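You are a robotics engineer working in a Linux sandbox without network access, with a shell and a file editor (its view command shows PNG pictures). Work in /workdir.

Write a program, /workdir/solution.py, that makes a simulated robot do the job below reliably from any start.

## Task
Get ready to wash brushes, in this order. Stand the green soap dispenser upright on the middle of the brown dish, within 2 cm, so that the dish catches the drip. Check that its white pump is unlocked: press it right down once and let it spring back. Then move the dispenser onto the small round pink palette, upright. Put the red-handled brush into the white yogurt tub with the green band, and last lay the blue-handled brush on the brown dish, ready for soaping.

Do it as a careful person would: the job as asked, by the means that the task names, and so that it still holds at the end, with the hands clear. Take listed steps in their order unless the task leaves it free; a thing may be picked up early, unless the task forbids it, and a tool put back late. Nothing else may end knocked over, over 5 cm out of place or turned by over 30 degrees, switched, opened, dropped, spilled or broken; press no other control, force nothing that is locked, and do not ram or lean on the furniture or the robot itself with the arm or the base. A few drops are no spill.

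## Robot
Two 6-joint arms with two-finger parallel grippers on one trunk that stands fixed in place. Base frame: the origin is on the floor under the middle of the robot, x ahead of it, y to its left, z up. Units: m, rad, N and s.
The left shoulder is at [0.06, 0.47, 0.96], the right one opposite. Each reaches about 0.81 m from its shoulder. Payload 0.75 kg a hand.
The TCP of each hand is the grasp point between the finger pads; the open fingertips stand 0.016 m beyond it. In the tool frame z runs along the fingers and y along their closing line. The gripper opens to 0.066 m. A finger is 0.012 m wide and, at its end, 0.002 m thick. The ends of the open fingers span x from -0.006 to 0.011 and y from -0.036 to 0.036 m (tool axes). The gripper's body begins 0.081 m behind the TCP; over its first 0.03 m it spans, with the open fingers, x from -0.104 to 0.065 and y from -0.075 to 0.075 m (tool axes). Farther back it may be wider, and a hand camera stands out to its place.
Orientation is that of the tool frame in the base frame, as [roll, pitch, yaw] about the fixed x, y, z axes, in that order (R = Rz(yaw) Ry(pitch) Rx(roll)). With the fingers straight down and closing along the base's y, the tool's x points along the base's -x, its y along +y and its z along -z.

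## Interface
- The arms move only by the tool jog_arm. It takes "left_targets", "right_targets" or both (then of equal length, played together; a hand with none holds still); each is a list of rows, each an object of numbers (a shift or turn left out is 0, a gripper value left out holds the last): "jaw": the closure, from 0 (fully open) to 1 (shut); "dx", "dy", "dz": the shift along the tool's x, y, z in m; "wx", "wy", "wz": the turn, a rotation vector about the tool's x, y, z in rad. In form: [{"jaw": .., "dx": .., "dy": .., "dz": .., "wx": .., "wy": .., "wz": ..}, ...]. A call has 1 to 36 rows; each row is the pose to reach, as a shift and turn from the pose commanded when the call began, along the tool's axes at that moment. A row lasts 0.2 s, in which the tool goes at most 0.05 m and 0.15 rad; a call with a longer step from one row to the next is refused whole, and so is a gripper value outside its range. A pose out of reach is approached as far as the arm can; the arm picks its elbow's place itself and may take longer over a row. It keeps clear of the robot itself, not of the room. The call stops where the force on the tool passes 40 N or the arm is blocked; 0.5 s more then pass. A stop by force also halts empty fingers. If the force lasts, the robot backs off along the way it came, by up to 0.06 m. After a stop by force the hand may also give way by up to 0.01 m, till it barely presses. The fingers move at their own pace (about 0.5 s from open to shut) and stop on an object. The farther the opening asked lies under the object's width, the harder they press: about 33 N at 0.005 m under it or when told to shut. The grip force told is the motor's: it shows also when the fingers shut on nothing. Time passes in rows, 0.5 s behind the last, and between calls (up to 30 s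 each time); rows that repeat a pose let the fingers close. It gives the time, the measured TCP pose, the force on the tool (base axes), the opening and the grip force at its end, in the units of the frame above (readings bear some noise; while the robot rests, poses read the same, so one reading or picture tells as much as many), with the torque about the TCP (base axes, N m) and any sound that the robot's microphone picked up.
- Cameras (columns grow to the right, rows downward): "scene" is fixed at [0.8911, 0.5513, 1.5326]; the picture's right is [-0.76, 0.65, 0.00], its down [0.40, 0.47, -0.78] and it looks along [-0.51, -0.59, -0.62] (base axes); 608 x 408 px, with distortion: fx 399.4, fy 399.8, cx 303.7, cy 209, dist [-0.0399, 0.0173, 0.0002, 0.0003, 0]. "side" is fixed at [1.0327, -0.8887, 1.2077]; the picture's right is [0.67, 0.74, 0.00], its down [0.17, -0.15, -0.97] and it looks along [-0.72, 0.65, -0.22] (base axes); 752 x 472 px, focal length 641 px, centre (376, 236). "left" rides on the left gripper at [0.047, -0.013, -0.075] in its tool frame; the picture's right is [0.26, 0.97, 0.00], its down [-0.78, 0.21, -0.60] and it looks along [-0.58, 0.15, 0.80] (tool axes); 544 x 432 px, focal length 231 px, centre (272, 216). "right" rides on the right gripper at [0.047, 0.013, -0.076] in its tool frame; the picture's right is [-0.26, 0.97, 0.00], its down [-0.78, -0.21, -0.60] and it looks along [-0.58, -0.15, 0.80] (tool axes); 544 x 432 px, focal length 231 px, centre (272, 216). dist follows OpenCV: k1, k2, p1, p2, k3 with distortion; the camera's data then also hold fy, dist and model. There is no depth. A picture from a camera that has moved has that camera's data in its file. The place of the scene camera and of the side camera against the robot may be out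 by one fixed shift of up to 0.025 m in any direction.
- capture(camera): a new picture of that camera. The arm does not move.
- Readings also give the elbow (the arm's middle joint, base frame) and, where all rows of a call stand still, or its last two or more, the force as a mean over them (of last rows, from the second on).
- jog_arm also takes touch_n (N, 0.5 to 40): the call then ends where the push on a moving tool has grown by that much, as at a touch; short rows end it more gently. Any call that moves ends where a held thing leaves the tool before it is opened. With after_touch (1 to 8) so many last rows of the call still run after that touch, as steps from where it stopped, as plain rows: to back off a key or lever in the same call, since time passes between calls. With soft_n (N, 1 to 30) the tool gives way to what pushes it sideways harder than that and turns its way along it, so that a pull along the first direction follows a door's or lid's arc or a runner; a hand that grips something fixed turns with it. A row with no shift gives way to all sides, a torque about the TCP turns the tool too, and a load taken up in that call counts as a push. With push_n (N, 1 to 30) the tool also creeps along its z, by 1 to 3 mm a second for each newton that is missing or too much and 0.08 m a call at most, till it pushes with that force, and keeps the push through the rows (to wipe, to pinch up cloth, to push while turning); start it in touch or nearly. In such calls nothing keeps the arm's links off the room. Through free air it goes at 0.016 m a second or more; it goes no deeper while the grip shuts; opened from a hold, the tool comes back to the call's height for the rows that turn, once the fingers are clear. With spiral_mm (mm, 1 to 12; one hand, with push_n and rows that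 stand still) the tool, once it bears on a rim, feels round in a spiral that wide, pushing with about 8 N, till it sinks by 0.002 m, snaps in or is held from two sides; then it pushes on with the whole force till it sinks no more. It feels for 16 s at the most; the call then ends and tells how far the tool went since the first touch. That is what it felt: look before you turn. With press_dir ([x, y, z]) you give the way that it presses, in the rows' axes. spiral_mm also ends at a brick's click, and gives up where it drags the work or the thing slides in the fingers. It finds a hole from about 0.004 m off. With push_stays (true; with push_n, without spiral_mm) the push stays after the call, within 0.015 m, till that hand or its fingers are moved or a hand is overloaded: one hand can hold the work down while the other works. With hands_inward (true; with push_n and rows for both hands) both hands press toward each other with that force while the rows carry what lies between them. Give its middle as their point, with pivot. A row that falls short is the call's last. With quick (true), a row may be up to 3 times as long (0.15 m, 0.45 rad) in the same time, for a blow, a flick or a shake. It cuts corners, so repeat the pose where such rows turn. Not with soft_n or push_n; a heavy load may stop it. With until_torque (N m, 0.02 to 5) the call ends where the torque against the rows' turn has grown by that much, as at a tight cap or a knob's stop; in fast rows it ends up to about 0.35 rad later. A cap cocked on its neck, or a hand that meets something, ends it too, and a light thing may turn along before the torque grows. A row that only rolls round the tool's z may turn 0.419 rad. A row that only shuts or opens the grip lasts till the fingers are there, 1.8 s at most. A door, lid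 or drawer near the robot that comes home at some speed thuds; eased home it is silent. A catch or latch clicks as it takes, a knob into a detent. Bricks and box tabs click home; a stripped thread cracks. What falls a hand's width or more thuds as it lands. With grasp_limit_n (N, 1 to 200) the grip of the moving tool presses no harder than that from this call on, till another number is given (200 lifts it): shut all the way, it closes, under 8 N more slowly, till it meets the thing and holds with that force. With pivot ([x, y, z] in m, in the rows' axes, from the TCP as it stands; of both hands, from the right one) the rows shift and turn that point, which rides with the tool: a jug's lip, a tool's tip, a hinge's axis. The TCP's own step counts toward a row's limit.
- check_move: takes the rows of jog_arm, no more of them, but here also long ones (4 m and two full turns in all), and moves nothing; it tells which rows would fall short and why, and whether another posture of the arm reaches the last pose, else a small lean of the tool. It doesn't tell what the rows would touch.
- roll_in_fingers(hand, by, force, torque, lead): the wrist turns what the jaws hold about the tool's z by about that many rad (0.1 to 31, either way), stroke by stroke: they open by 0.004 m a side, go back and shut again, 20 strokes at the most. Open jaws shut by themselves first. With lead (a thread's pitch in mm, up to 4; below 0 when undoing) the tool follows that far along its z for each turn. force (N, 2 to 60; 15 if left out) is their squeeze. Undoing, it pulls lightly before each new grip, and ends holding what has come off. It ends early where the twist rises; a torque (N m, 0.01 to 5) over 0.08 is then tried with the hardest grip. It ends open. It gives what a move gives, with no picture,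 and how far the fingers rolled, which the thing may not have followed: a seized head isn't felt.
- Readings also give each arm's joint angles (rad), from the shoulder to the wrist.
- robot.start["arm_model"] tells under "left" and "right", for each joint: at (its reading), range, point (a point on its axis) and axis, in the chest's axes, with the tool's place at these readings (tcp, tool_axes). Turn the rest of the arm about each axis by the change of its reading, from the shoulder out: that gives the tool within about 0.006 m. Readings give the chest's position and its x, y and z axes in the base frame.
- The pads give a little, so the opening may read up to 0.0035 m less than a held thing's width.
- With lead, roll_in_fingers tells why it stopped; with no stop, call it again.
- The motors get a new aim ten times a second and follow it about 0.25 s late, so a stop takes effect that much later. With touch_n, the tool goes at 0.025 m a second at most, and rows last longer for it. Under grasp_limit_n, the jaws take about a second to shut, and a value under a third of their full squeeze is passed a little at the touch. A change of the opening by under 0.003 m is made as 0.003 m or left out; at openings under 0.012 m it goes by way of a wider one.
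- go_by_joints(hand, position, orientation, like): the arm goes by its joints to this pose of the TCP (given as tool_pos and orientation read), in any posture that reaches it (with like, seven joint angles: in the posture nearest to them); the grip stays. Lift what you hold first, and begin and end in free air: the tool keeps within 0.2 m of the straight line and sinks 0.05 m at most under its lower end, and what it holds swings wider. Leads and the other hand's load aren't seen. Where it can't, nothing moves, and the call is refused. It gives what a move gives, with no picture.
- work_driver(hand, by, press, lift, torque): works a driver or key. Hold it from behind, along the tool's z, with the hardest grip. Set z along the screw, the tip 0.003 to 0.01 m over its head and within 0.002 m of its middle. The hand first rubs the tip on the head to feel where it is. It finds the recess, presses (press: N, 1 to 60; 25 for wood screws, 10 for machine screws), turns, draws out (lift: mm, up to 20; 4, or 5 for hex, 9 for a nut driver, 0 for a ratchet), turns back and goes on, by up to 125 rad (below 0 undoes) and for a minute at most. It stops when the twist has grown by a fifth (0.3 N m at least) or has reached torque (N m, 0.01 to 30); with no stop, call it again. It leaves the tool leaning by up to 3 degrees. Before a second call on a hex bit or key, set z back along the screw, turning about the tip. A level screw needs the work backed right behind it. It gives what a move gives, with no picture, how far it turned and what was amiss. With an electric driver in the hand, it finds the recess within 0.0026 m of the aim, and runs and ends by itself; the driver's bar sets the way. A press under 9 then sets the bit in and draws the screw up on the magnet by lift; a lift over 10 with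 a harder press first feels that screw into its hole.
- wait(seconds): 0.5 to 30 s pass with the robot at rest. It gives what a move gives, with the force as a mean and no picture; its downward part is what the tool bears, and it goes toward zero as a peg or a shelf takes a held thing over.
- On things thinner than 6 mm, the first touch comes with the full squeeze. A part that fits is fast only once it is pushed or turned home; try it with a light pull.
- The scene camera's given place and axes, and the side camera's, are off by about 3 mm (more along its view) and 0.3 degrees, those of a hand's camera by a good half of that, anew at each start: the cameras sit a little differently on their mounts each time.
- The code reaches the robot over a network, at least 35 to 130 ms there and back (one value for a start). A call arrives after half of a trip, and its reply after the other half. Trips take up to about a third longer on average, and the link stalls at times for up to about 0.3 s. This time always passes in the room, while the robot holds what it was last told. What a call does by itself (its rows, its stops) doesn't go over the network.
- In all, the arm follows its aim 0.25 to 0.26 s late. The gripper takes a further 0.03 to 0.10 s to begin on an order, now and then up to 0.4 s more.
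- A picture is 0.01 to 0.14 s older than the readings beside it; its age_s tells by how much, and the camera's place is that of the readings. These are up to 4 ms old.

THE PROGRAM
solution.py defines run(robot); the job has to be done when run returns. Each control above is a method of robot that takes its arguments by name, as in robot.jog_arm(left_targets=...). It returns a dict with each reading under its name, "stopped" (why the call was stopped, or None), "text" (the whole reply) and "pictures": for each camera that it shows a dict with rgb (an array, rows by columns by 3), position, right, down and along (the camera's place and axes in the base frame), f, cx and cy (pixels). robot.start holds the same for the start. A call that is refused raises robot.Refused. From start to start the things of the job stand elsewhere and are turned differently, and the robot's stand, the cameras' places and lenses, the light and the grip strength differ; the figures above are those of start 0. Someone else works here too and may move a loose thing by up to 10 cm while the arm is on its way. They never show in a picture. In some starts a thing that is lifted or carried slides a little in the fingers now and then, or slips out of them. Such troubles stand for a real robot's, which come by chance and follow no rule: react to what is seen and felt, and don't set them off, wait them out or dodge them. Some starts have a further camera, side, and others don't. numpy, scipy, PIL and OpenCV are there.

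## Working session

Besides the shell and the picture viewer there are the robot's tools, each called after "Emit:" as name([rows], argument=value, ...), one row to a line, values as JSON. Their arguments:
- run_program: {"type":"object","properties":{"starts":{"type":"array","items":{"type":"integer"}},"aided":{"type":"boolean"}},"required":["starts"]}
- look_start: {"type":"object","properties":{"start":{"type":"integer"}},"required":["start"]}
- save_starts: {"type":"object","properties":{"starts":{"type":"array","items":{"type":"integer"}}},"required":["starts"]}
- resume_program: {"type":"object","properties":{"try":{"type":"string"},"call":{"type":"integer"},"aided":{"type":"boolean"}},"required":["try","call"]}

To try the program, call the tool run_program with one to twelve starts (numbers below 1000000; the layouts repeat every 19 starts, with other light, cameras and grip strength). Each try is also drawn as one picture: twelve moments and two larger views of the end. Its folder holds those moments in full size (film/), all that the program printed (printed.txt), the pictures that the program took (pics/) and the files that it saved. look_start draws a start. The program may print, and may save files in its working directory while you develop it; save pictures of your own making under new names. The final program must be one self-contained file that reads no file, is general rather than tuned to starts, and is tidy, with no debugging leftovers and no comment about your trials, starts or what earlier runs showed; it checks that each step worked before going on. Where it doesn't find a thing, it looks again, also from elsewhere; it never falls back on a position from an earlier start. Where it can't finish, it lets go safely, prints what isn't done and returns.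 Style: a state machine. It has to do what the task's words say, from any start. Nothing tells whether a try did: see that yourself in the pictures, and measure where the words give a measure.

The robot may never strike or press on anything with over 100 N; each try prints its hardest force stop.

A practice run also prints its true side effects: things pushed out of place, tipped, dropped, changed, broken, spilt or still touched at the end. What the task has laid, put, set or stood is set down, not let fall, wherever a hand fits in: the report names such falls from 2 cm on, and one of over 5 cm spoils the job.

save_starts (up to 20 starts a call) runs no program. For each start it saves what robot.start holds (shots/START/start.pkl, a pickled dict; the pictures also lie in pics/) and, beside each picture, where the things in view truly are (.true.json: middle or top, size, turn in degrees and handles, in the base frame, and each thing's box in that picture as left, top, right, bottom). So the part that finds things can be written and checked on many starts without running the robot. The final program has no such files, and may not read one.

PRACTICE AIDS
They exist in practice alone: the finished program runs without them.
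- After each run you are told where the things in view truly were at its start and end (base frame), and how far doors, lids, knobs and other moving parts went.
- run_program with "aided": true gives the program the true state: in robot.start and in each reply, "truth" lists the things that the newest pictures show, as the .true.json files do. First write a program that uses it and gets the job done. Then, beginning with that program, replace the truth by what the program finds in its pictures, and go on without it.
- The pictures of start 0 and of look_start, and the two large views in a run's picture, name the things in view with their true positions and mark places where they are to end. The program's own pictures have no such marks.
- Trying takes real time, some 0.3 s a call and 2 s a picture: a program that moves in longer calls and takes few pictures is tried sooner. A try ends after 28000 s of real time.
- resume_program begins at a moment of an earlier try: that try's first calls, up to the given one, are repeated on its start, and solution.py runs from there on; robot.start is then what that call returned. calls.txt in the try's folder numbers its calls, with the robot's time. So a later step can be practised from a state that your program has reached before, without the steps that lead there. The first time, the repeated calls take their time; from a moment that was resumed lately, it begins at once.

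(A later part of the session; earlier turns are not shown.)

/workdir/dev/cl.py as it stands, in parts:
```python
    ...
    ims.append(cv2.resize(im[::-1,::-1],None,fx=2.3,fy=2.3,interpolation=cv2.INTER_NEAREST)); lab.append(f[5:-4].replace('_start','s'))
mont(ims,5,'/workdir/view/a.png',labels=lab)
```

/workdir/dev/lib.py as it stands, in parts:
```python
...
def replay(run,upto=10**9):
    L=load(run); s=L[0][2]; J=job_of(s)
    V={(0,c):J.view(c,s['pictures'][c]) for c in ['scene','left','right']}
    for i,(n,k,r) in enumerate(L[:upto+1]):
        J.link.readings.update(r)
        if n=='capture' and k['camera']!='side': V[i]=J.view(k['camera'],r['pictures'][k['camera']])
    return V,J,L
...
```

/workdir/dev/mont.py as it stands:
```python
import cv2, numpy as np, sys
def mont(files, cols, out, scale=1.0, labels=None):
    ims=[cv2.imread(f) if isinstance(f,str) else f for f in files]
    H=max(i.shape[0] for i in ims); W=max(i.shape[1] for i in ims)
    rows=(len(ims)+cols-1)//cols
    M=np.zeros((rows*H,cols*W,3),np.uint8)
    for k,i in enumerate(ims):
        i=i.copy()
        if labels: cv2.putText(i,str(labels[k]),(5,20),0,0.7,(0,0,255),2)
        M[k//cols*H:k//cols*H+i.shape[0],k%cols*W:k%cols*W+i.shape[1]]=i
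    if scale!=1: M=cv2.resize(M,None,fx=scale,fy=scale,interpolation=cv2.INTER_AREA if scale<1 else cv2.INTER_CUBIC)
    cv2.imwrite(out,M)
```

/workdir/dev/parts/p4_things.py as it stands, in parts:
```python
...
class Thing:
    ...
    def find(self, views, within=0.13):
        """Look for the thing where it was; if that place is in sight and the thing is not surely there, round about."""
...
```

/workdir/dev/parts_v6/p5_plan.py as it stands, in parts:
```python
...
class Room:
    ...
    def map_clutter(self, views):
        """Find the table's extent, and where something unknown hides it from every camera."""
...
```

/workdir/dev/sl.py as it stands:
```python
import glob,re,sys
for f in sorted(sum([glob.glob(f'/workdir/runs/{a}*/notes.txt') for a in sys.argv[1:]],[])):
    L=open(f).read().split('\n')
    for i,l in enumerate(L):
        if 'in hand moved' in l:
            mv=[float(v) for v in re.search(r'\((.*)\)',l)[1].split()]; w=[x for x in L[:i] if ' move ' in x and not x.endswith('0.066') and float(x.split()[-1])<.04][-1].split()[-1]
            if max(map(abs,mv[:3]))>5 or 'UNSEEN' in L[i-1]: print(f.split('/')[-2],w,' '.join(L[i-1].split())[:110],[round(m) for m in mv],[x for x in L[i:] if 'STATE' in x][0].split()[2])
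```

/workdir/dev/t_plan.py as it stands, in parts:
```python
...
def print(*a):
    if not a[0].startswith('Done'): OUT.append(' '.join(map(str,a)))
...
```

Emit:
run_program(starts=[88,89,90,91,92,93,94,95,96,97,66,67], aided=true)

```text
start 88: the program ran to its end; ended at 313 s after 192 calls; force stops 0; side effects: none; picture: runs/027_start88/film.png
truly, at the start (base frame, m): soap dispenser middle [0.627, -0.28, 0.848], turned 90.0 degrees; glazed dish middle [0.593, -0.091, 0.793], turned 4.0 degrees; soap dispenser pump middle [0.627, -0.29, 0.938], slid to -0.0 (shut 0.0, open 0.013); round palette middle [0.439, -0.235, 0.786], turned 37.0 degrees; wash brush middle [0.486, 0.154, 0.786], turned 86.0 degrees; yogurt tub middle [0.588, 0.115, 0.844], turned -11.0 degrees; glaze brush middle [0.406, -0.068, 0.786], turned 22.0 degrees
truly, at the end (base frame, m): soap dispenser middle [0.439, -0.236, 0.861], turned 104.0 degrees; glazed dish middle [0.593, -0.091, 0.793], turned 4.0 degrees; soap dispenser pump middle [0.441, -0.246, 0.95], slid to -0.0 (shut 0.0, open 0.013); round palette middle [0.439, -0.235, 0.786], turned 37.0 degrees; wash brush middle [0.587, 0.093, 0.877], turned 90.0 degrees; yogurt tub middle [0.588, 0.116, 0.844], turned -11.0 degrees; glaze brush middle [0.594, -0.09, 0.811], turned 22.0 degrees; string spool middle [0.36, 0.4, 0.818], turned 90.0 degrees; twine offcut middle [0.46, 0.404, 0.782]; card set middle [0.64, 0.338, 0.819], turned 108.0 degrees; card set middle [0.645, 0.336, 0.822], turned 120.0 degrees; card set middle [0.649, 0.337, 0.825], turned 112.0 degrees; card set middle [0.655, 0.332, 0.828], turned 117.0 degrees; paperback book middle [0.643, 0.314, 0.797], turned 110.0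 degrees
truly, parts that move: soap dispenser pump slides from 0 (shut) to 13 (open) mm: -0 at the start, -0 to 13 on the way, -0 at the end; stickered laptop lid turns from 0 (shut) to 135 (open) degrees: 107 at the start, 107 to 107 on the way, 107 at the end

start 89: the program ran to its end; ended at 295 s after 192 calls; force stops 0; side effects: none; picture: runs/027_start89/film.png
truly, at the start (base frame, m): soap dispenser middle [0.527, -0.174, 0.848], turned 90.0 degrees; glazed dish middle [0.607, -0.046, 0.793], turned 170.0 degrees; soap dispenser pump middle [0.527, -0.184, 0.938], slid to -0.0 (shut 0.0, open 0.013); round palette middle [0.343, -0.051, 0.786], turned 6.0 degrees; wash brush middle [0.47, 0.213, 0.786], turned -93.0 degrees; yogurt tub middle [0.574, 0.249, 0.844], turned 154.0 degrees; glaze brush middle [0.354, 0.111, 0.786], turned -122.0 degrees
truly, at the end (base frame, m): soap dispenser middle [0.344, -0.051, 0.861], turned 119.0 degrees; glazed dish middle [0.607, -0.046, 0.793], turned 170.0 degrees; soap dispenser pump middle [0.348, -0.059, 0.95], slid to -0.0 (shut 0.0, open 0.013); round palette middle [0.343, -0.051, 0.786], turned 6.0 degrees; wash brush middle [0.55, 0.257, 0.877], turned -22.0 degrees; yogurt tub middle [0.574, 0.249, 0.844], turned 154.0 degrees; glaze brush middle [0.607, -0.045, 0.811], turned -44.0 degrees; string spool middle [0.36, 0.5, 0.818], turned 90.0 degrees
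truly, parts that move: soap dispenser pump slides from 0 (shut) to 13 (open) mm: -0 at the start, -0 to 13 on the way, -0 at the end; stickered laptop lid turns from 0 (shut) to 135 (open) degrees: 107 at the start, 107 to 107 on the way, 107 at the end

start 90: the program ran to its end; ended at 270 s after 172 calls; force stops 0; side effects: none; picture: runs/027_start90/film.png
truly, at the start (base frame, m): soap dispenser middle [0.562, -0.049, 0.848], turned 90.0 degrees; glazed dish middle [0.601, 0.102, 0.793], turned -85.0 degrees; soap dispenser pump middle [0.562, -0.059, 0.938], slid to -0.0 (shut 0.0, open 0.013); round palette middle [0.354, -0.135, 0.786], turned -76.0 degrees; wash brush middle [0.47, 0.28, 0.786], turned 90.0 degrees; yogurt tub middle [0.585, 0.27, 0.844], turned -65.0 degrees; glaze brush middle [0.406, 0.28, 0.786], turned 97.0 degrees
truly, at the end (base frame, m): soap dispenser middle [0.354, -0.136, 0.861], turned 106.0 degrees; glazed dish middle [0.601, 0.102, 0.793], turned -85.0 degrees; soap dispenser pump middle [0.357, -0.146, 0.95], slid to -0.0 (shut 0.0, open 0.013); round palette middle [0.354, -0.135, 0.786], turned -76.0 degrees; wash brush middle [0.576, 0.255, 0.871], turned 51.0 degrees; yogurt tub middle [0.586, 0.27, 0.844], turned -65.0 degrees; glaze brush middle [0.601, 0.102, 0.811], turned -8.0 degrees
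truly, parts that move: soap dispenser pump slides from 0 (shut) to 13 (open) mm: -0 at the start, -0 to 13 on the way, -0 at the end; stickered laptop lid turns from 0 (shut) to 135 (open) degrees: 107 at the start, 107 to 107 on the way, 107 at the end

start 91: the program ran to its end; ended at 254 s after 169 calls; force stops 0; side effects: none; picture: runs/027_start91/film.png
truly, at the start (base frame, m): soap dispenser middle [0.663, -0.175, 0.848], turned 90.0 degrees; glazed dish middle [0.412, -0.021, 0.793], turned -174.0 degrees; soap dispenser pump middle [0.663, -0.185, 0.938], slid to -0.0 (shut 0.0, open 0.013); round palette middle [0.454, -0.196, 0.786], turned 138.0 degrees; wash brush middle [0.407, 0.165, 0.786], turned 95.0 degrees; yogurt tub middle [0.651, 0.063, 0.844], turned 177.0 degrees; glaze brush middle [0.336, 0.185, 0.786], turned 101.0 degrees
truly, at the end (base frame, m): soap dispenser middle [0.454, -0.196, 0.861], turned 105.0 degrees; glazed dish middle [0.412, -0.021, 0.793], turned -174.0 degrees; soap dispenser pump middle [0.457, -0.206, 0.95], slid to -0.0 (shut 0.0, open 0.013); round palette middle [0.454, -0.196, 0.786], turned 138.0 degrees; wash brush middle [0.628, 0.054, 0.877], turned 23.0 degrees; yogurt tub middle [0.651, 0.063, 0.844], turned 177.0 degrees; glaze brush middle [0.412, -0.023, 0.811], turned 116.0 degrees; string spool middle [0.36, 0.45, 0.818], turned 90.0 degrees; twine offcut middle [0.46, 0.454, 0.782]; card set middle [0.64, 0.388, 0.819], turned 108.0 degrees; card set middle [0.645, 0.386, 0.822], turned 120.0 degrees; card set middle [0.649, 0.387, 0.825], turned 112.0 degrees; card set middle [0.655, 0.382, 0.828], turned 117.0 degrees; paperback book middle [0.643, 0.364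, 0.797], turned 110.0 degrees
truly, parts that move: soap dispenser pump slides from 0 (shut) to 13 (open) mm: -0 at the start, -0 to 13 on the way, -0 at the end; stickered laptop lid turns from 0 (shut) to 135 (open) degrees: 107 at the start, 107 to 107 on the way, 107 at the end

start 92: the program ran to its end; ended at 329 s after 213 calls; force stops 0; side effects: none; picture: runs/027_start92/film.png
truly, at the start (base frame, m): soap dispenser middle [0.648, -0.228, 0.848], turned 90.0 degrees; glazed dish middle [0.427, -0.005, 0.793], turned 144.0 degrees; soap dispenser pump middle [0.648, -0.238, 0.938], slid to -0.0 (shut 0.0, open 0.013); round palette middle [0.422, -0.191, 0.786], turned -22.0 degrees; wash brush middle [0.463, 0.242, 0.786], turned -102.0 degrees; yogurt tub middle [0.574, 0.206, 0.844], turned 80.0 degrees; glaze brush middle [0.388, 0.212, 0.786], turned 91.0 degrees; string spool middle [0.36, 0.45, 0.818], turned 90.0 degrees
truly, at the end (base frame, m): soap dispenser middle [0.422, -0.19, 0.861], turned 115.0 degrees; glazed dish middle [0.428, -0.004, 0.793], turned 144.0 degrees; soap dispenser pump middle [0.427, -0.199, 0.95], slid to -0.0 (shut 0.0, open 0.013); round palette middle [0.422, -0.191, 0.786], turned -22.0 degrees; wash brush middle [0.584, 0.229, 0.878], turned -114.0 degrees; yogurt tub middle [0.574, 0.205, 0.844], turned 80.0 degrees; glaze brush middle [0.429, -0.004, 0.811], turned -11.0 degrees; string spool middle [0.36, 0.45, 0.818], turned 90.0 degrees; twine offcut middle [0.46, 0.454, 0.782]; card set middle [0.64, 0.388, 0.819], turned 108.0 degrees; card set middle [0.645, 0.386, 0.822], turned 120.0 degrees; card set middle [0.649, 0.387, 0.825], turned 112.0 degrees; card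 set middle [0.655, 0.382, 0.828], turned 117.0 degrees; card set middle [0.638, 0.393, 0.816], turned 116.0 degrees; paperback book middle [0.643, 0.364, 0.797], turned 110.0 degrees
truly, parts that move: soap dispenser pump slides from 0 (shut) to 13 (open) mm: -0 at the start, -0 to 13 on the way, -0 at the end; stickered laptop lid turns from 0 (shut) to 135 (open) degrees: 107 at the start, 107 to 107 on the way, 107 at the end
91 Setback: stopped in row 4 (right hand): the held thing left the tool; the commanded pose is now the measured one.
171 Setback: the blue brush has moved.

start 93: the program ran to its end; ended at 290 s after 191 calls; force stops 0; side effects: none; picture: runs/027_start93/film.png
truly, at the start (base frame, m): soap dispenser middle [0.549, -0.282, 0.848], turned 90.0 degrees; glazed dish middle [0.567, -0.013, 0.793], turned -140.0 degrees; soap dispenser pump middle [0.549, -0.292, 0.938], slid to -0.0 (shut 0.0, open 0.013); round palette middle [0.386, -0.275, 0.786], turned 116.0 degrees; wash brush middle [0.479, 0.274, 0.786], turned 69.0 degrees; yogurt tub middle [0.624, 0.198, 0.844], turned -118.0 degrees; glaze brush middle [0.335, 0.137, 0.786], turned -78.0 degrees
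truly, at the end (base frame, m): soap dispenser middle [0.386, -0.274, 0.861], turned 105.0 degrees; glazed dish middle [0.567, -0.013, 0.793], turned -140.0 degrees; soap dispenser pump middle [0.389, -0.284, 0.95], slid to -0.0 (shut 0.0, open 0.013); round palette middle [0.386, -0.275, 0.786], turned 116.0 degrees; wash brush middle [0.615, 0.174, 0.877], turned 69.0 degrees; yogurt tub middle [0.624, 0.197, 0.844], turned -118.0 degrees; glaze brush middle [0.568, -0.012, 0.811], turned -137.0 degrees; string spool middle [0.36, 0.45, 0.818], turned 90.0 degrees; twine offcut middle [0.46, 0.454, 0.782]; card set middle [0.64, 0.388, 0.819], turned 108.0 degrees; card set middle [0.645, 0.386, 0.822], turned 120.0 degrees
truly, parts that move: soap dispenser pump slides from 0 (shut) to 13 (open) mm: -0 at the start, -0 to 13 on the way, -0 at the end; stickered laptop lid turns from 0 (shut) to 135 (open) degrees: 107 at the start, 107 to 107 on the way, 107 at the end
151 Setback: the blue brush has moved.

start 94: the program ran to its end; ended at 72 s after 57 calls; force stops 0; side effects: none; picture: runs/027_start94/film.png
truly, at the start (base frame, m): soap dispenser middle [0.664, -0.161, 0.848], turned 90.0 degrees; glazed dish middle [0.537, -0.031, 0.793], turned 174.0 degrees; soap dispenser pump middle [0.664, -0.171, 0.938], slid to -0.0 (shut 0.0, open 0.013); round palette middle [0.355, -0.094, 0.786], turned -68.0 degrees; wash brush middle [0.498, 0.258, 0.786], turned -90.0 degrees; yogurt tub middle [0.633, 0.161, 0.844], turned 0.0 degrees; glaze brush middle [0.44, 0.216, 0.786], turned -93.0 degrees; string spool middle [0.36, 0.45, 0.818], turned 90.0 degrees
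truly, at the end (base frame, m): soap dispenser middle [0.664, -0.161, 0.848], turned 90.0 degrees; glazed dish middle [0.537, -0.031, 0.793], turned 174.0 degrees; soap dispenser pump middle [0.664, -0.171, 0.938], slid to -0.0 (shut 0.0, open 0.013); round palette middle [0.355, -0.094, 0.786], turned -68.0 degrees; wash brush middle [0.498, 0.258, 0.786], turned -90.0 degrees; yogurt tub middle [0.633, 0.161, 0.844], turned 0.0 degrees; glaze brush middle [0.44, 0.216, 0.786], turned -93.0 degrees; string spool middle [0.36, 0.45, 0.818], turned 90.0 degrees; twine offcut middle [0.46, 0.454, 0.782]
truly, parts that move: soap dispenser pump slides from 0 (shut) to 13 (open) mm: -0 at the start, -0 to -0 on the way, -0 at the end
17 Setback: no way was found to move the soap dispenser.
21 Setback: no way was found to move the soap dispenser.
26 Setback: no way was found to move the soap dispenser.
31 Setback: no way was found to move the soap dispenser.
36 Setback: no way was found to move the soap dispenser.
41 Setback: no way was found to move the soap dispenser.
46 Setback: no way was found to move the soap dispenser.
51 Setback: no way was found to move the soap dispenser.
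57 Setback: the right arm has no free way.
57 Not done: stand the dispenser on the dish.
57 Not done: press the pump and let it spring back.
57 Not done: stand the dispenser on the palette.
57 Not done: put the red brush into the tub.
57 Not done: lay the blue brush on the dish.

start 95: the program ran to its end; ended at 332 s after 212 calls; force stops 0; side effects: none; picture: runs/027_start95/film.png
truly, at the start (base frame, m): soap dispenser middle [0.551, -0.283, 0.848], turned 90.0 degrees; glazed dish middle [0.603, -0.036, 0.793], turned -38.0 degrees; soap dispenser pump middle [0.551, -0.293, 0.938], slid to -0.0 (shut 0.0, open 0.013); round palette middle [0.396, -0.176, 0.786], turned -74.0 degrees; wash brush middle [0.462, 0.273, 0.786], turned 91.0 degrees; yogurt tub middle [0.569, 0.213, 0.844], turned 1.0 degrees; glaze brush middle [0.396, 0.159, 0.786], turned 105.0 degrees
truly, at the end (base frame, m): soap dispenser middle [0.397, -0.176, 0.861], turned 104.0 degrees; glazed dish middle [0.603, -0.036, 0.793], turned -38.0 degrees; soap dispenser pump middle [0.4, -0.186, 0.95], slid to -0.0 (shut 0.0, open 0.013); round palette middle [0.396, -0.176, 0.786], turned -74.0 degrees; wash brush middle [0.576, 0.196, 0.871], turned 113.0 degrees; yogurt tub middle [0.569, 0.213, 0.844], turned 1.0 degrees; glaze brush middle [0.603, -0.035, 0.811], turned 46.0 degrees; string spool middle [0.36, 0.45, 0.818], turned 90.0 degrees; twine offcut middle [0.46, 0.454, 0.782]; card set middle [0.64, 0.388, 0.819], turned 108.0 degrees; card set middle [0.645, 0.386, 0.822], turned 120.0 degrees; card set middle [0.649, 0.387, 0.825], turned 112.0 degrees; card set middle [0.655, 0.383, 0.828], turned 117.0 degrees
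truly, parts that move: soap dispenser pump slides from 0 (shut) to 13 (open) mm: -0 at the start, -0 to 13 on the way, -0 at the end; stickered laptop lid turns from 0 (shut) to 135 (open) degrees: 107 at the start, 107 to 107 on the way, 107 at the end

start 96: the program ran to its end; ended at 262 s after 168 calls; force stops 0; side effects: none; picture: runs/027_start96/film.png
truly, at the start (base frame, m): soap dispenser middle [0.538, -0.275, 0.848], turned 90.0 degrees; glazed dish middle [0.616, -0.027, 0.793], turned -104.0 degrees; soap dispenser pump middle [0.538, -0.285, 0.938], slid to -0.0 (shut 0.0, open 0.013); round palette middle [0.463, -0.106, 0.786], turned 168.0 degrees; wash brush middle [0.45, 0.271, 0.786], turned -60.0 degrees; yogurt tub middle [0.615, 0.201, 0.844], turned 21.0 degrees; glaze brush middle [0.331, 0.099, 0.786], turned 85.0 degrees
truly, at the end (base frame, m): soap dispenser middle [0.463, -0.105, 0.861], turned 90.0 degrees; glazed dish middle [0.616, -0.027, 0.793], turned -104.0 degrees; soap dispenser pump middle [0.463, -0.115, 0.95], slid to -0.0 (shut 0.0, open 0.013); round palette middle [0.463, -0.106, 0.786], turned 168.0 degrees; wash brush middle [0.605, 0.225, 0.878], turned -68.0 degrees; yogurt tub middle [0.615, 0.201, 0.844], turned 21.0 degrees; glaze brush middle [0.615, -0.025, 0.811], turned 71.0 degrees; string spool middle [0.36, 0.45, 0.818], turned 90.0 degrees; twine offcut middle [0.46, 0.454, 0.782]; card set middle [0.64, 0.388, 0.819], turned 108.0 degrees; card set middle [0.645, 0.386, 0.822], turned 120.0 degrees; card set middle [0.649, 0.387, 0.825], turned 112.0 degrees; card set middle [0.655, 0.382, 0.828], turned 117.0 degrees; paperback book middle [0.643, 0.364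, 0.797], turned 110.0 degrees
truly, parts that move: soap dispenser pump slides from 0 (shut) to 13 (open) mm: -0 at the start, -0 to 13 on the way, -0 at the end; stickered laptop lid turns from 0 (shut) to 135 (open) degrees: 107 at the start, 107 to 107 on the way, 107 at the end

start 97: the program ran to its end; ended at 261 s after 170 calls; force stops 0; side effects: none; picture: runs/027_start97/film.png
truly, at the start (base frame, m): soap dispenser middle [0.574, -0.322, 0.848], turned 90.0 degrees; glazed dish middle [0.591, -0.112, 0.793], turned 96.0 degrees; soap dispenser pump middle [0.574, -0.332, 0.938], slid to -0.0 (shut 0.0, open 0.013); round palette middle [0.405, -0.243, 0.786], turned 27.0 degrees; wash brush middle [0.474, 0.263, 0.786], turned -175.0 degrees; yogurt tub middle [0.628, 0.094, 0.844], turned 48.0 degrees; glaze brush middle [0.393, 0.1, 0.786], turned 74.0 degrees
truly, at the end (base frame, m): soap dispenser middle [0.406, -0.244, 0.861], turned 89.0 degrees; glazed dish middle [0.591, -0.112, 0.793], turned 96.0 degrees; soap dispenser pump middle [0.406, -0.254, 0.95], slid to -0.0 (shut 0.0, open 0.013); round palette middle [0.405, -0.243, 0.786], turned 27.0 degrees; wash brush middle [0.627, 0.117, 0.878], turned -90.0 degrees; yogurt tub middle [0.629, 0.092, 0.844], turned 48.0 degrees; glaze brush middle [0.592, -0.112, 0.811], turned 30.0 degrees; string spool middle [0.41, 0.4, 0.818], turned 90.0 degrees; twine offcut middle [0.51, 0.404, 0.782]
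truly, parts that move: soap dispenser pump slides from 0 (shut) to 13 (open) mm: -0 at the start, -0 to 13 on the way, -0 at the end; stickered laptop lid turns from 0 (shut) to 135 (open) degrees: 107 at the start, 107 to 107 on the way, 107 at the end

start 66: the program ran to its end; ended at 270 s after 172 calls; force stops 0; side effects: none; picture: runs/027_start66/film.png
truly, at the start (base frame, m): soap dispenser middle [0.515, -0.184, 0.848], turned 90.0 degrees; glazed dish middle [0.465, -0.016, 0.793], turned 91.0 degrees; soap dispenser pump middle [0.515, -0.194, 0.938], slid to -0.0 (shut 0.0, open 0.013); round palette middle [0.391, -0.213, 0.786], turned 4.0 degrees; wash brush middle [0.498, 0.24, 0.786], turned -84.0 degrees; yogurt tub middle [0.611, 0.118, 0.844], turned 14.0 degrees; glaze brush middle [0.358, 0.194, 0.786], turned 125.0 degrees
truly, at the end (base frame, m): soap dispenser middle [0.392, -0.211, 0.861], turned 105.0 degrees; glazed dish middle [0.465, -0.016, 0.793], turned 91.0 degrees; soap dispenser pump middle [0.394, -0.221, 0.95], slid to -0.0 (shut 0.0, open 0.013); round palette middle [0.391, -0.213, 0.786], turned 4.0 degrees; wash brush middle [0.588, 0.129, 0.877], turned -22.0 degrees; yogurt tub middle [0.611, 0.118, 0.844], turned 14.0 degrees; glaze brush middle [0.465, -0.015, 0.811], turned -25.0 degrees; string spool middle [0.36, 0.45, 0.818], turned 90.0 degrees; twine offcut middle [0.46, 0.454, 0.782]; card set middle [0.64, 0.388, 0.819], turned 108.0 degrees; card set middle [0.645, 0.386, 0.822], turned 120.0 degrees; card set middle [0.649, 0.387, 0.825], turned 112.0 degrees; card set middle [0.655, 0.383, 0.828], turned 117.0 degrees; card set middle [0.638, 0.393, 0.816], turned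 116.0 degrees; paperback book middle [0.643, 0.365, 0.797], turned 110.0 degrees
truly, parts that move: soap dispenser pump slides from 0 (shut) to 13 (open) mm: -0 at the start, -0 to 13 on the way, -0 at the end; stickered laptop lid turns from 0 (shut) to 135 (open) degrees: 107 at the start, 107 to 107 on the way, 107 at the end

start 67: the program ran to its end; ended at 297 s after 194 calls; force stops 0; side effects: none; picture: runs/027_start67/film.png
truly, at the start (base frame, m): soap dispenser middle [0.452, -0.18, 0.848], turned 90.0 degrees; glazed dish middle [0.589, 0.004, 0.793], turned -157.0 degrees; soap dispenser pump middle [0.452, -0.19, 0.938], slid to -0.0 (shut 0.0, open 0.013); round palette middle [0.351, -0.018, 0.786], turned 144.0 degrees; wash brush middle [0.458, 0.255, 0.786], turned 108.0 degrees; yogurt tub middle [0.598, 0.233, 0.844], turned 166.0 degrees; glaze brush middle [0.332, 0.253, 0.786], turned -100.0 degrees
truly, at the end (base frame, m): soap dispenser middle [0.349, -0.017, 0.861], turned 105.0 degrees; glazed dish middle [0.589, 0.004, 0.793], turned -157.0 degrees; soap dispenser pump middle [0.352, -0.027, 0.95], slid to -0.0 (shut 0.0, open 0.013); round palette middle [0.351, -0.018, 0.786], turned 144.0 degrees; wash brush middle [0.609, 0.211, 0.878], turned 112.0 degrees; yogurt tub middle [0.598, 0.233, 0.844], turned 166.0 degrees; glaze brush middle [0.587, 0.003, 0.811], turned -41.0 degrees; string spool middle [0.36, 0.5, 0.818], turned 90.0 degrees
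truly, parts that move: soap dispenser pump slides from 0 (shut) to 13 (open) mm: -0 at the start, -0 to 13 on the way, -0 at the end; stickered laptop lid turns from 0 (shut) to 135 (open) degrees: 107 at the start, 107 to 107 on the way, 107 at the end
```

```bash
cd /workdir/dev; export OMP_NUM_THREADS=1; python sm.py 027; python sl.py 027; cat ../runs/027_start94/notes.txt | cut -c1-200 | head -70
```

```text
027_start66 Rtcas|Lpi|Rtcas|Ltcas|Ltcas|k wall=483,227MB so0.71 yo0.80 br0.86 pi0.71 re1.00 bl0.89
    21:yogurt~0.55 127:soap~0.51
027_start67 Rtcas|Lpi|Rtcas|LtcasLtcas|Ltcas|k wall=533,228MB so0.67 yo0.81 br0.89 pi0.64 re0.81 bl0.99
    134:red~0.00 167:red~0.45 177:red~0.41 189:red~0.50
027_start88 Rtcas|Rpi|Rtcas|LtcasLtcas|Rtcas|k wall=571,229MB so0.71 yo0.77 br0.73 pi0.67 re0.65 bl0.91
    21:pink~0.00 51:red~0.56 51:blue~0.16 56:red~0.60 75:red~0.61 79:blue~0.38 133:red~0.00
027_start89 Rtcas|Rpi|Rtcas|Ltcas|LtcasLtcas|k wall=525,231MB so0.77 yo0.81 br0.88 pi0.69 re0.83 bl0.79
    124:pink~0.61 140:redERR9@0.98 151:redERR10@0.99 165:redERR10@0.99 176:soap~0.00 176:redERR10@1.01 187:soap~0.35 187:redERR10@0.97 192:redERR7@0.83
027_start90 Ltcas|Lpi|Ltcas|Ltcas|Ltcas|k wall=486,227MB so0.71 yo0.86 br0.84 pi0.63 re0.91 bl0.80
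    25:soap~0.62 37:pinkERR8@1.01 117:pink~0.00 143:pink~0.44 156:pink~0.54 167:pink~0.33
027_start91 Rtcas|Rpi|Rtcas|Ltcas|Ltcas|k wall=466,230MB so0.68 yo0.64 br0.92 pi0.69 re0.90 bl0.67
    83:brownERR8@0.96 143:redERR10@1.04 153:redERR10@1.10 169:redERR9@1.10
027_start92 Rtcas|Lpi|RtcR?Rtcas|Ltcas|LtR?Ltcas|k wall=562,233MB so0.69 yo0.81 br0.88 pi0.67 re0.70 bl0.76
    134:red~0.54 167:redERR19@0.93 183:redERR19@0.93
    91 PRINT Setback: stopped in row 4 (right hand): the held thing left the tool; the commanded pose is now the measured one.
    171 PRINT Setback: the blue brush has moved.
027_start93 Rtcas|Rpi|Rtcas|Ltcas|LtR?Rtcas|k wall=513,238MB so0.67 yo0.65 br0.95 pi0.72 re0.90 bl0.99
    151 PRINT Setback: the blue brush has moved.
027_start94 R?R?R?R?R?R?R?R?G wall=163,224MB so0.93 yo0.98 br1.16 pi1.13 re1.14 bl1.15
    17 PRINT Setback: no way was found to move the soap dispenser.
    21 PRINT Setback: no way was found to move the soap dispenser.
    26 PRINT Setback: no way was found to move the soap dispenser.
    31 PRINT Setback: no way was found to move the soap dispenser.
    36 PRINT Setback: no way was found to move the soap dispenser.
    41 PRINT Setback: no way was found to move the soap dispenser.
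    46 PRINT Setback: no way was found to move the soap dispenser.
    51 PRINT Setback: no way was found to move the soap dispenser.
027_start95 Rtcas|Rpi|Rtcas|LtcasLtcas|LtcasRtcas|k wall=572,232MB so0.68 yo0.82 br0.90 pi0.76 re0.75 bl0.89
    40:blue~0.58 134:red~0.00 163:redERR14@0.75 186:redERR9@0.77
027_start96 Rtcas|Rpi|Rtcas|Ltcas|Rtcacas|k wall=466,226MB so0.71 yo0.75 br0.93 pi0.80 re0.94 bl0.89
    111:soapERR10@0.86 122:blue~0.48 133:blue~0.00 148:redERR7@1.02 152:redERR7@1.02 163:redERR7@1.01
027_start97 Rtcas|Rpi|Rtcas|Ltcas|Rtcas|k wall=454,228MB so0.72 yo0.81 br0.83 pi0.73 re0.83 bl0.97
    116:blueERR9@1.07 143:soap~0.57 143:pink~0.60 143:red~0.47 154:redERR14@0.84 165:soap~0.59 170:redERR15@0.86
0 STATE CALIBRATE t=0 cpu=0 wall=0
3     move l (450.0 300.2 1080.8) miss (0.0 0.2 0.8 -1.1 3.7 3.4) F [16.2, -8.6, 8.4] load 0.0 w 0.066
6     move r (450.6 -300.8 1081.2) miss (0.6 -0.8 1.2 1.7 -1.4 2.6) F [-16.3, -7.3, -8.7] load 0.0 w 0.066
9     move l (470.9 179.7 1071.8) miss (0.9 -0.3 1.8 -1.3 -4.5 0.7) F [-17.1, 13.9, -9.7] load 0.0 w 0.066
10     move r (471.1 -180.1 1071.0) miss (1.1 -0.1 1.0 2.3 -5.4 0.7) F [-12.1, -10.8, -5.3] load 0.0 w 0.066
13     move r (379.7 -249.9 1039.3) miss (-0.3 0.1 -0.7 -5.7 6.6 0.3) F [11.1, 8.3, 4.9] load 0.0 w 0.066
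14     move l (379.5 250.3 1038.2) miss (-0.4 0.3 -1.8 3.9 3.4 3.5) F [12.8, -8.9, 4.6] load 0.0 w 0.066
17   find soap dispenser 1.00  (665.8 -157.9 848.5) yaw -89 tilt 0.0 err (1.8 3.1 0.5) tyaw 90.0 ttilt 0
17   find yogurt tub 0.98  (634.8 163.5 844.0) yaw -2 tilt 0.0 err (1.8 2.5 0.0) tyaw 0.0 ttilt 0
17   find brown dish 1.19  (539.4 -28.0 793.0) yaw -4 tilt 0.0 err (2.4 3.0 0.0) tyaw 174.0 ttilt 0
17   find pink palette 1.13  (357.3 -92.2 786.0) yaw -4 tilt 0.0 err (2.3 1.8 0.0) tyaw -68.0 ttilt 0
17   find red brush 1.16  (498.6 259.7 786.0) yaw -90 tilt 0.0 err (0.6 1.7 0.0) tyaw -90.0 ttilt 0
17   find blue brush 1.15  (440.9 217.4 786.0) yaw -93 tilt 0.0 err (0.9 1.4 0.0) tyaw -93.0 ttilt 0
17 STATE CHOOSE t=29 cpu=20 wall=101
17 PRINT Setback: no way was found to move the soap dispenser.
17 STATE RECOVER t=29 cpu=20 wall=102
17 STATE SEARCH t=29 cpu=20 wall=102
18     move l (359.6 160.6 1081.1) miss (-0.4 0.6 1.1 0.8 -0.8 -0.2) F [-12.9, 14.4, -10.1] load 0.0 w 0.066
21   find soap dispenser 0.94  (666.2 -157.9 848.5) yaw -91 tilt 0.0 err (2.2 3.1 0.5) tyaw 90.0 ttilt 0
21   find yogurt tub 0.98  (634.0 163.3 844.0) yaw -1 tilt 0.0 err (1.0 2.3 0.0) tyaw 0.0 ttilt 0
21   find brown dish 1.18  (539.0 -28.4 793.0) yaw -9 tilt 0.0 err (2.0 2.6 0.0) tyaw 174.0 ttilt 0
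21   find pink palette 1.18  (357.4 -92.1 786.0) yaw -4 tilt 0.0 err (2.4 1.9 0.0) tyaw -68.0 ttilt 0
21   find red brush 1.14  (498.6 259.4 786.0) yaw -90 tilt 0.0 err (0.6 1.4 0.0) tyaw -90.0 ttilt 0
21   find blue brush 1.15  (441.1 217.1 786.0) yaw -93 tilt 0.0 err (1.1 1.1 0.0) tyaw -93.0 ttilt 0
21 STATE CHOOSE t=46 cpu=21 wall=119
21 PRINT Setback: no way was found to move the soap dispenser.
21 STATE RECOVER t=46 cpu=21 wall=120
21 STATE SEARCH t=46 cpu=21 wall=120
22     move l (360.0 159.1 1078.1) miss (-0.0 -0.9 -1.9 -5.3 0.2 -2.6) F [2.8, -2.9, 7.4] load 0.0 w 0.066
23     move r (360.8 -159.8 1079.1) miss (0.8 0.2 -0.9 3.2 -1.6 -0.3) F [-12.1, -13.8, -10.4] load 0.0 w 0.066
26   find soap dispenser 0.94  (666.2 -157.7 848.5) yaw -90 tilt 0.0 err (2.2 3.3 0.5) tyaw 90.0 ttilt 0
26   find yogurt tub 1.02  (634.2 163.6 844.0) yaw -1 tilt 0.0 err (1.2 2.6 0.0) tyaw 0.0 ttilt 0
26   find brown dish 1.16  (538.6 -27.5 793.0) yaw -7 tilt 0.0 err (1.6 3.5 0.0) tyaw 174.0 ttilt 0
26   find pink palette 1.17  (357.3 -91.7 786.0) yaw -4 tilt 0.0 err (2.3 2.3 0.0) tyaw -68.0 ttilt 0
26   find red brush 1.16  (498.7 259.8 786.0) yaw -90 tilt 0.0 err (0.7 1.8 0.0) tyaw -90.0 ttilt 0
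26   find blue brush 1.17  (441.0 217.6 786.0) yaw -93 tilt 0.0 err (1.0 1.6 0.0) tyaw -93.0 ttilt 0
26 STATE CHOOSE t=51 cpu=22 wall=127
26 PRINT Setback: no way was found to move the soap dispenser.
26 STATE RECOVER t=51 cpu=22 wall=127
26 STATE SEARCH t=51 cpu=22 wall=127
27     move l (359.9 159.7 1077.0) miss (-0.1 -0.3 -3.0 1.0 0.9 -0.6) F [-11.7, 12.6, -10.0] load 0.0 w 0.066
28     move r (360.5 -159.5 1080.1) miss (0.5 0.5 0.1 2.6 -1.3 -0.2) F [-11.5, -13.9, -10.7] load 0.0 w 0.066
31   find soap dispenser 0.93  (665.9 -157.9 848.5) yaw -90 tilt 0.0 err (1.9 3.1 0.5) tyaw 90.0 ttilt 0
31   find yogurt tub 1.02  (633.8 163.2 844.0) yaw -1 tilt 0.0 err (0.8 2.2 0.0) tyaw 0.0 ttilt 0
31   find brown dish 1.20  (538.6 -27.6 793.0) yaw -7 tilt 0.0 err (1.6 3.4 0.0) tyaw 174.0 ttilt 0
31   find pink palette 1.18  (357.2 -91.9 786.0) yaw -4 tilt 0.0 err (2.2 2.1 0.0) tyaw -68.0 ttilt 0
31   find red brush 1.16  (498.3 259.5 786.0) yaw -90 tilt 0.0 err (0.3 1.5 0.0) tyaw -90.0 ttilt 0
31   find blue brush 1.17  (440.9 217.3 786.0) yaw -93 tilt 0.0 err (0.9 1.3 0.0) tyaw -93.0 ttilt 0
31 STATE CHOOSE t=54 cpu=23 wall=132
31 PRINT Setback: no way was found to move the soap dispenser.
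31 STATE RECOVER t=54 cpu=23 wall=133
31 STATE SEARCH t=54 cpu=23 wall=133
32     move r (359.7 -159.8 1078.7) miss (-0.3 0.2 -1.3 -3.2 2.8 -1.1) F [0.0, -0.5, 2.7] load 0.0 w 0.066
33     move l (360.9 160.1 1077.7) miss (0.9 0.1 -2.3 -1.3 -0.7 2.4) F [-9.7, 10.4, -9.5] load 0.0 w 0.066
36   find soap dispenser 0.93  (665.9 -158.1 848.5) yaw -90 tilt 0.0 err (1.9 2.9 0.5) tyaw 90.0 ttilt 0
36   find yogurt tub 1.02  (633.9 163.2 844.0) yaw 0 tilt 0.0 err (0.9 2.2 0.0) tyaw 0.0 ttilt 0
36   find brown dish 1.17  (538.6 -27.5 793.0) yaw -6 tilt 0.0 err (1.6 3.5 0.0) tyaw 174.0 ttilt 0
36   find pink palette 1.18  (357.2 -92.0 786.0) yaw -4 tilt 0.0 err (2.2 2.0 0.0) tyaw -68.0 ttilt 0
36   find red brush 1.17  (498.5 259.5 786.0) yaw -90 tilt 0.0 err (0.5 1.5 0.0) tyaw -90.0 ttilt 0
36   find blue brush 1.17  (440.9 217.2 786.0) yaw -93 tilt 0.0 err (0.9 1.2 0.0) tyaw -93.0 ttilt 0
36 STATE CHOOSE t=57 cpu=24 wall=138
36 PRINT Setback: no way was found to move the soap dispenser.
36 STATE RECOVER t=57 cpu=24 wall=138
36 STATE SEARCH t=57 cpu=24 wall=138
37     move r (359.2 -159.2 1081.1) miss (-0.8 0.8 1.1 -4.8 0.4 3.3) F [0.1, -0.5, -9.0] load 0.0 w 0.066
38     move l (359.8 159.4 1081.8) miss (-0.2 -0.6 1.8 -5.2 0.0 2.4) F [1.5, -0.2, -7.6] load 0.0 w 0.066
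41   find soap dispenser 0.93  (665.9 -157.7 848.5) yaw -91 tilt 0.0 err (1.9 3.3 0.5) tyaw 90.0 ttilt 0
41   find yogurt tub 1.02  (633.8 163.5 844.0) yaw -2 tilt 0.0 err (0.8 2.5 0.0) tyaw 0.0 ttilt 0
41   find brown dish 1.18  (538.6 -27.3 793.0) yaw -6 tilt 0.0 err (1.6 3.7 0.0) tyaw 174.0 ttilt 0
41   find pink palette 1.17  (357.3 -91.9 786.0) yaw -3 tilt 0.0 err (2.3 2.1 0.0) tyaw -68.0 ttilt 0
```

View /workdir/runs/027_start94/film.png

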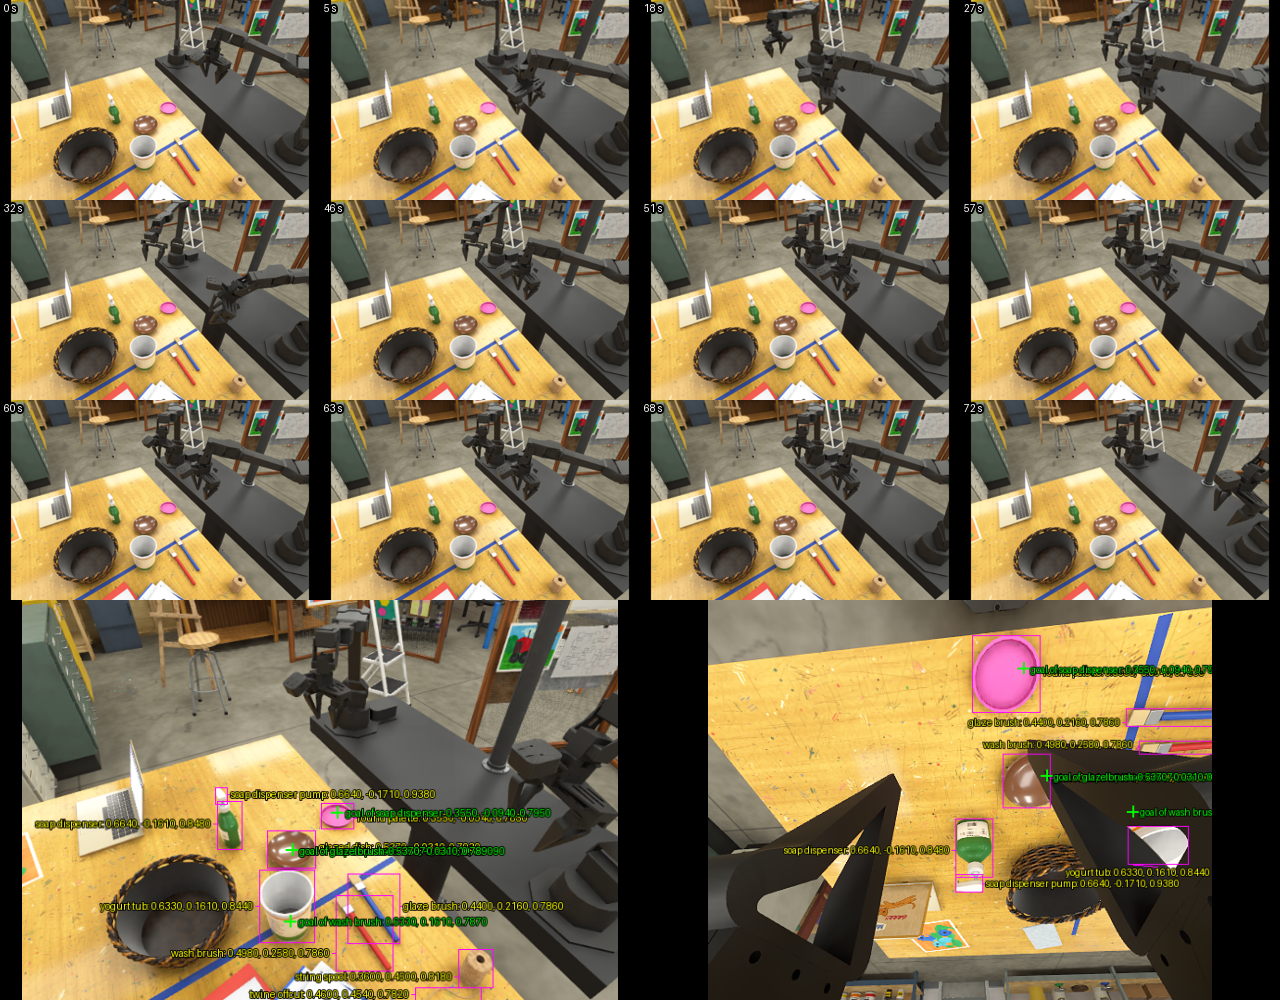

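```bash
cd /workdir/dev; export OMP_NUM_THREADS=1; cat cl.py; cat > k1.py <<'EOF'
exec(open('lib.py').read())
V,J,L=replay(sys.argv[1],17)
keys=list(V); views=[V[17]]+[V[k] for k in keys if k not in (17,(0,'scene'))]
for t in J.things: t.find(views)
J.room.map_clutter(views)
H=J.room.clutter.sum(-1); print('cells',(H>0).sum())
im=cv2.applyColorMap((H*10).astype(np.uint8),cv2.COLORMAP_JET); im[H==0]=0; im[(H==0)&J.room.table]=80
im=cv2.resize(im[::-1,::-1],None,fx=4.6,fy=4.6,interpolation=cv2.INTER_NEAREST)
ims=[im]
for v in [views[0]]+[v for v in views if v.camera=='right'][1:]:
    a=v.rgb[...,::-1].clip(0,255).astype(np.uint8); b=a.copy(); b[v.bare>0]//=2; ims+=[a,b]
mont(ims,3,'/workdir/view/a.png',.8)
EOF
python k1.py 027_start94
```

```text
exec(open('lib.py').read())
ims=[];lab=[]
for f in sorted(glob.glob(f'data/{sys.argv[1]}.pkl')):
    D=pickle.load(open(f,'rb')); J=job_of(D['start']); V=[mkview(r) for l in D['looks'][:4] for r in l['views']]
    for t,n in zip(J.things,NAMES): t.frame=true_frame(n,D['looks'][3]['truth'][n])
    if len(sys.argv)>2 and V[-1].camera=='scene': V=V[1:]
    J.room.map_clutter(V); h=(J.room.clutter_gap<-.012).sum(-1)
    im=cv2.applyColorMap((h*10).astype(np.uint8),cv2.COLORMAP_JET); im[h==0]=200; im[~J.room.table]=60
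    for t in J.things: im[t.distance(CELLS+.005*UP)<.002]=(255,0,255)
    if 'string spool' in D['looks'][3]['truth']: cv2.circle(im,((np.array(D['looks'][3]['truth']['string spool']['centre'])-CELLS[0,0])[1::-1]/CELL).round().astype(int),6,(0,0,0),1)
    ims.append(cv2.resize(im[::-1,::-1],None,fx=2.3,fy=2.3,interpolation=cv2.INTER_NEAREST)); lab.append(f[5:-4].replace('_start','s'))
mont(ims,5,'/workdir/view/a.png',labels=lab)
cells 1396
```

View /workdir/view/a.png

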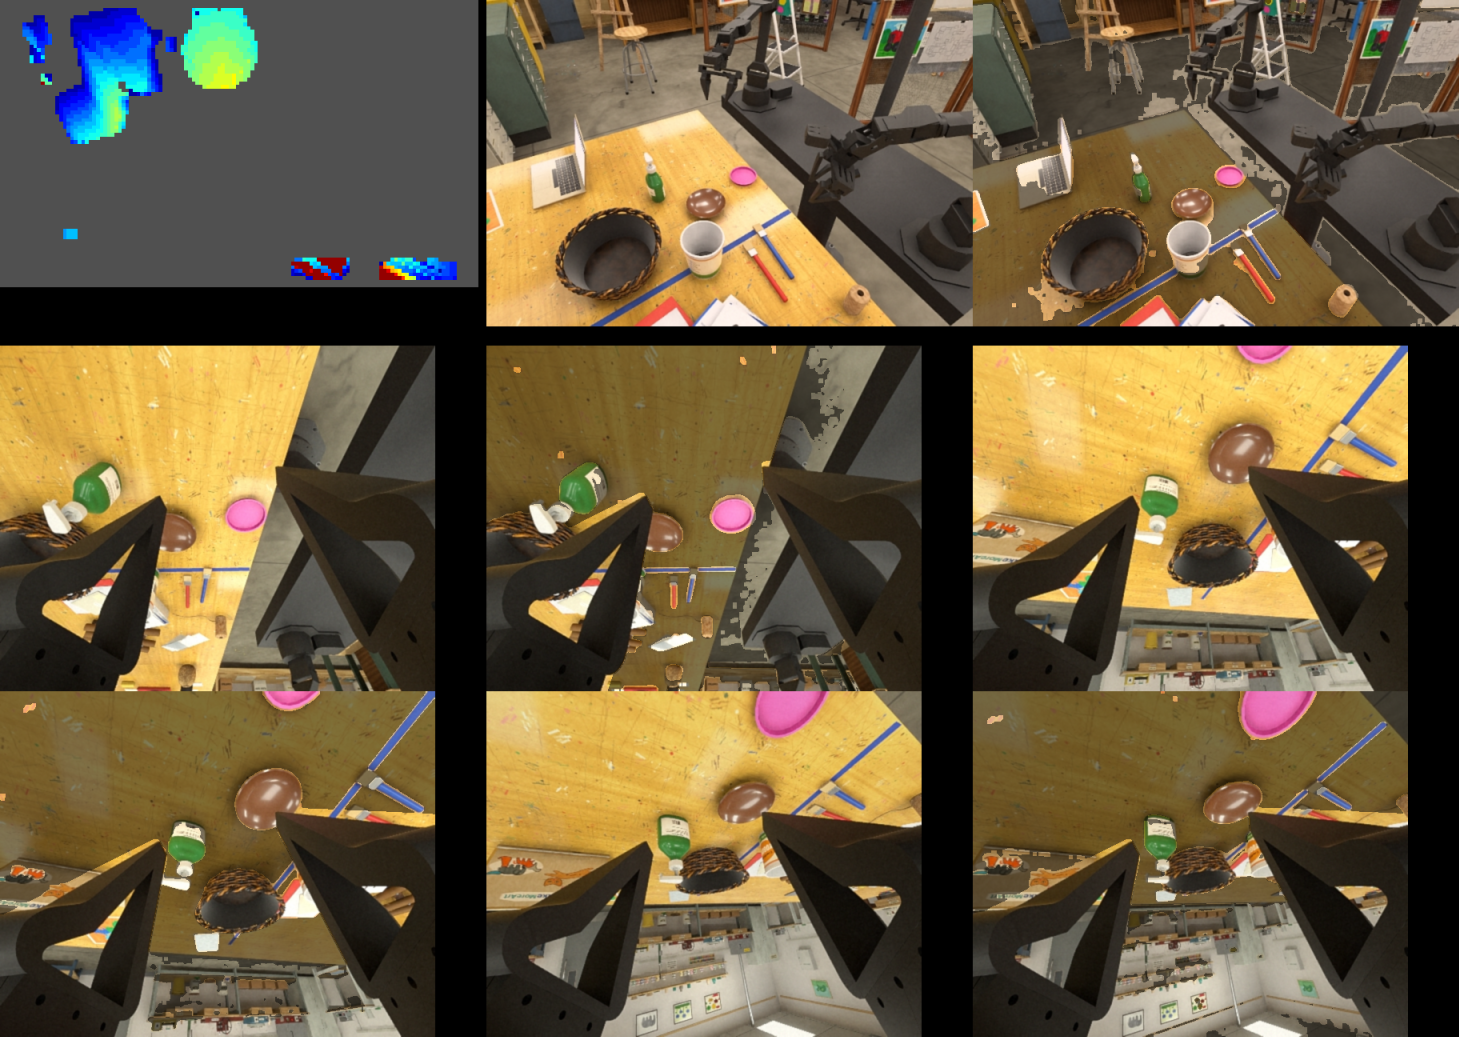

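```bash
cd /workdir/dev; export OMP_NUM_THREADS=1; cat mkset.py; ls data | tr '\n' ' '; ls ../runs | tr '\n' ' '
```

```text
"""Builds data/<run>.pkl: calibrated looks with truth."""
exec(open('lib.py').read())
import os
os.makedirs('data',exist_ok=True)
for d in sorted(sum([glob.glob(f'/workdir/runs/{a}*') for a in sys.argv[1:]],[])):
    run=d.split('/')[-1]
    if not os.path.exists(d+'/log.pkl') or os.path.exists(f'data/{run}.pkl'): continue
    L=load(run); s=L[0][2]
    if 'truth' not in s: continue
    S=pickle.load(open(d+'/snap.pkl','rb')); states=[(i,n) for i,n,_ in S if n.isupper()]
    J=job_of(s); T={t['name']:t for t in s['truth']}
    def rec(c,p):
        v=J.view(c,p); a=J.arms.get(c)
        return dict(camera=c,picture=p,q=a and a.q,tool=a and a.read_tool(),width=a and a.width,view=v,qs={h:(x.q,x.width) for h,x in J.arms.items()})
    looks=[dict(call=0,state='START',views=[rec(c,s['pictures'][c]) for c in ['scene','left','right']],truth=dict(T))]
    prev=None
    def freeze(l):
        for v in l['views']:
            if 'view' in v: v['frame']=v.pop('view').frame.copy()
        l['errors']={h:a.kinematics.errors.copy() for h,a in J.arms.items()}
    for i,(n,k,r) in enumerate(L):
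        J.link.readings.update(r)
        if n=='capture':
            st=[x for j,x in states if j<i][-1]
            if prev!='capture':
                if st!='CALIBRATE':
                    for l in looks:
                        if 'errors' not in l: freeze(l)
                looks.append(dict(call=i,state=st,views=[]))
            hold=[a for a in J.arms.values() if st in('CARRY','AIM') and a.width<.04]
            J.held=bool(hold); J.plan=hold and types.SimpleNamespace(arm=hold[0])
            T.update({t['name']:t for t in r['truth']})
            looks[-1]['views'].append(rec(k['camera'],r['pictures'][k['camera']])); looks[-1]['truth']=dict(T)
        prev=n
    for l in looks:
        if 'errors' not in l: freeze(l)
    pickle.dump(dict(start={k:v for k,v in s.items() if k!='pictures'},looks=looks),open(f'data/{run}.pkl','wb'))
    print(run,len(looks),' '.join(f"{l['call']}{l['state'][:2]}" for l in looks[:0]),flush=True)
007_start8.pkl 009_start0.pkl 009_start1.pkl 009_start2.pkl 009_start3.pkl 009_start4.pkl 009_start6.pkl 010_start1.pkl 010_start5.pkl 010_start7.pkl 010_start9.pkl 011_start10.pkl 011_start11.pkl 011_start12.pkl 011_start13.pkl 011_start14.pkl 011_start8.pkl 012_start15.pkl 012_start16.pkl 012_start17.pkl 012_start18.pkl 013_start15.pkl 013_start16.pkl 013_start17.pkl 013_start18.pkl 014_start23.pkl 014_start27.pkl 014_start28.pkl 014_start37.pkl 015_start20.pkl 015_start21.pkl 015_start22.pkl 015_start24.pkl 015_start25.pkl 015_start26.pkl 015_start29.pkl 015_start30.pkl 016_start11.pkl 016_start15.pkl 016_start16.pkl 016_start2.pkl 016_start8.pkl 016_start9.pkl 018_start44.pkl 023_start35.pkl 023_start54.pkl 024_start54.pkl 024_start58.pkl 024_start63.pkl 024_start68.pkl 024_start70.pkl 024_start73.pkl 024_start74.pkl 024_start77.pkl 025_start59.pkl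 025_start65.pkl 025_start67.pkl 026_start44.pkl 026_start54.pkl 026_start59.pkl 026_start62.pkl 026_start67.pkl 026_start73.pkl 026_start74.pkl 003_start0 004_start0 004_start19 004_start38 005_start1 006_start0 007_start8 008_start3 008_start8 009_start0 009_start1 009_start2 009_start3 009_start4 009_start5 009_start6 010_start1 010_start5 010_start7 010_start9 011_start10 011_start11 011_start12 011_start13 011_start14 011_start8 012_start15 012_start16 012_start17 012_start18 013_start15 013_start16 013_start17 013_start18 014_start20 014_start21 014_start22 014_start23 014_start24 014_start25 014_start26 014_start27 014_start28 014_start37 015_start20 015_start21 015_start22 015_start24 015_start25 015_start26 015_start29 015_start30 016_start11 016_start15 016_start16 016_start2 016_start8 016_start9 017_start40 017_start41 017_start42 017_start43 017_start44 017_start45 017_start46 017_start47 018_start44 019_start44 020_start44 021_start44 022_start48 022_start49 022_start50 022_start51 022_start52 022_start53 022_start54 022_start55 022_start56 022_start57 023_start35 023_start54 024_start54 024_start58 024_start63 024_start68 024_start70 024_start73 024_start74 024_start77 025_start59 025_start60 025_start61 025_start62 025_start64 025_start65 025_start66 025_start67 025_start82 025_start87 026_start28 026_start44 026_start47 026_start54 026_start59 026_start61 026_start62 026_start65 026_start66 026_start67 026_start73 026_start74 027_start66 027_start67 027_start88 027_start89 027_start90 027_start91 027_start92 027_start93 027_start94 027_start95 027_start96 027_start97 
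```

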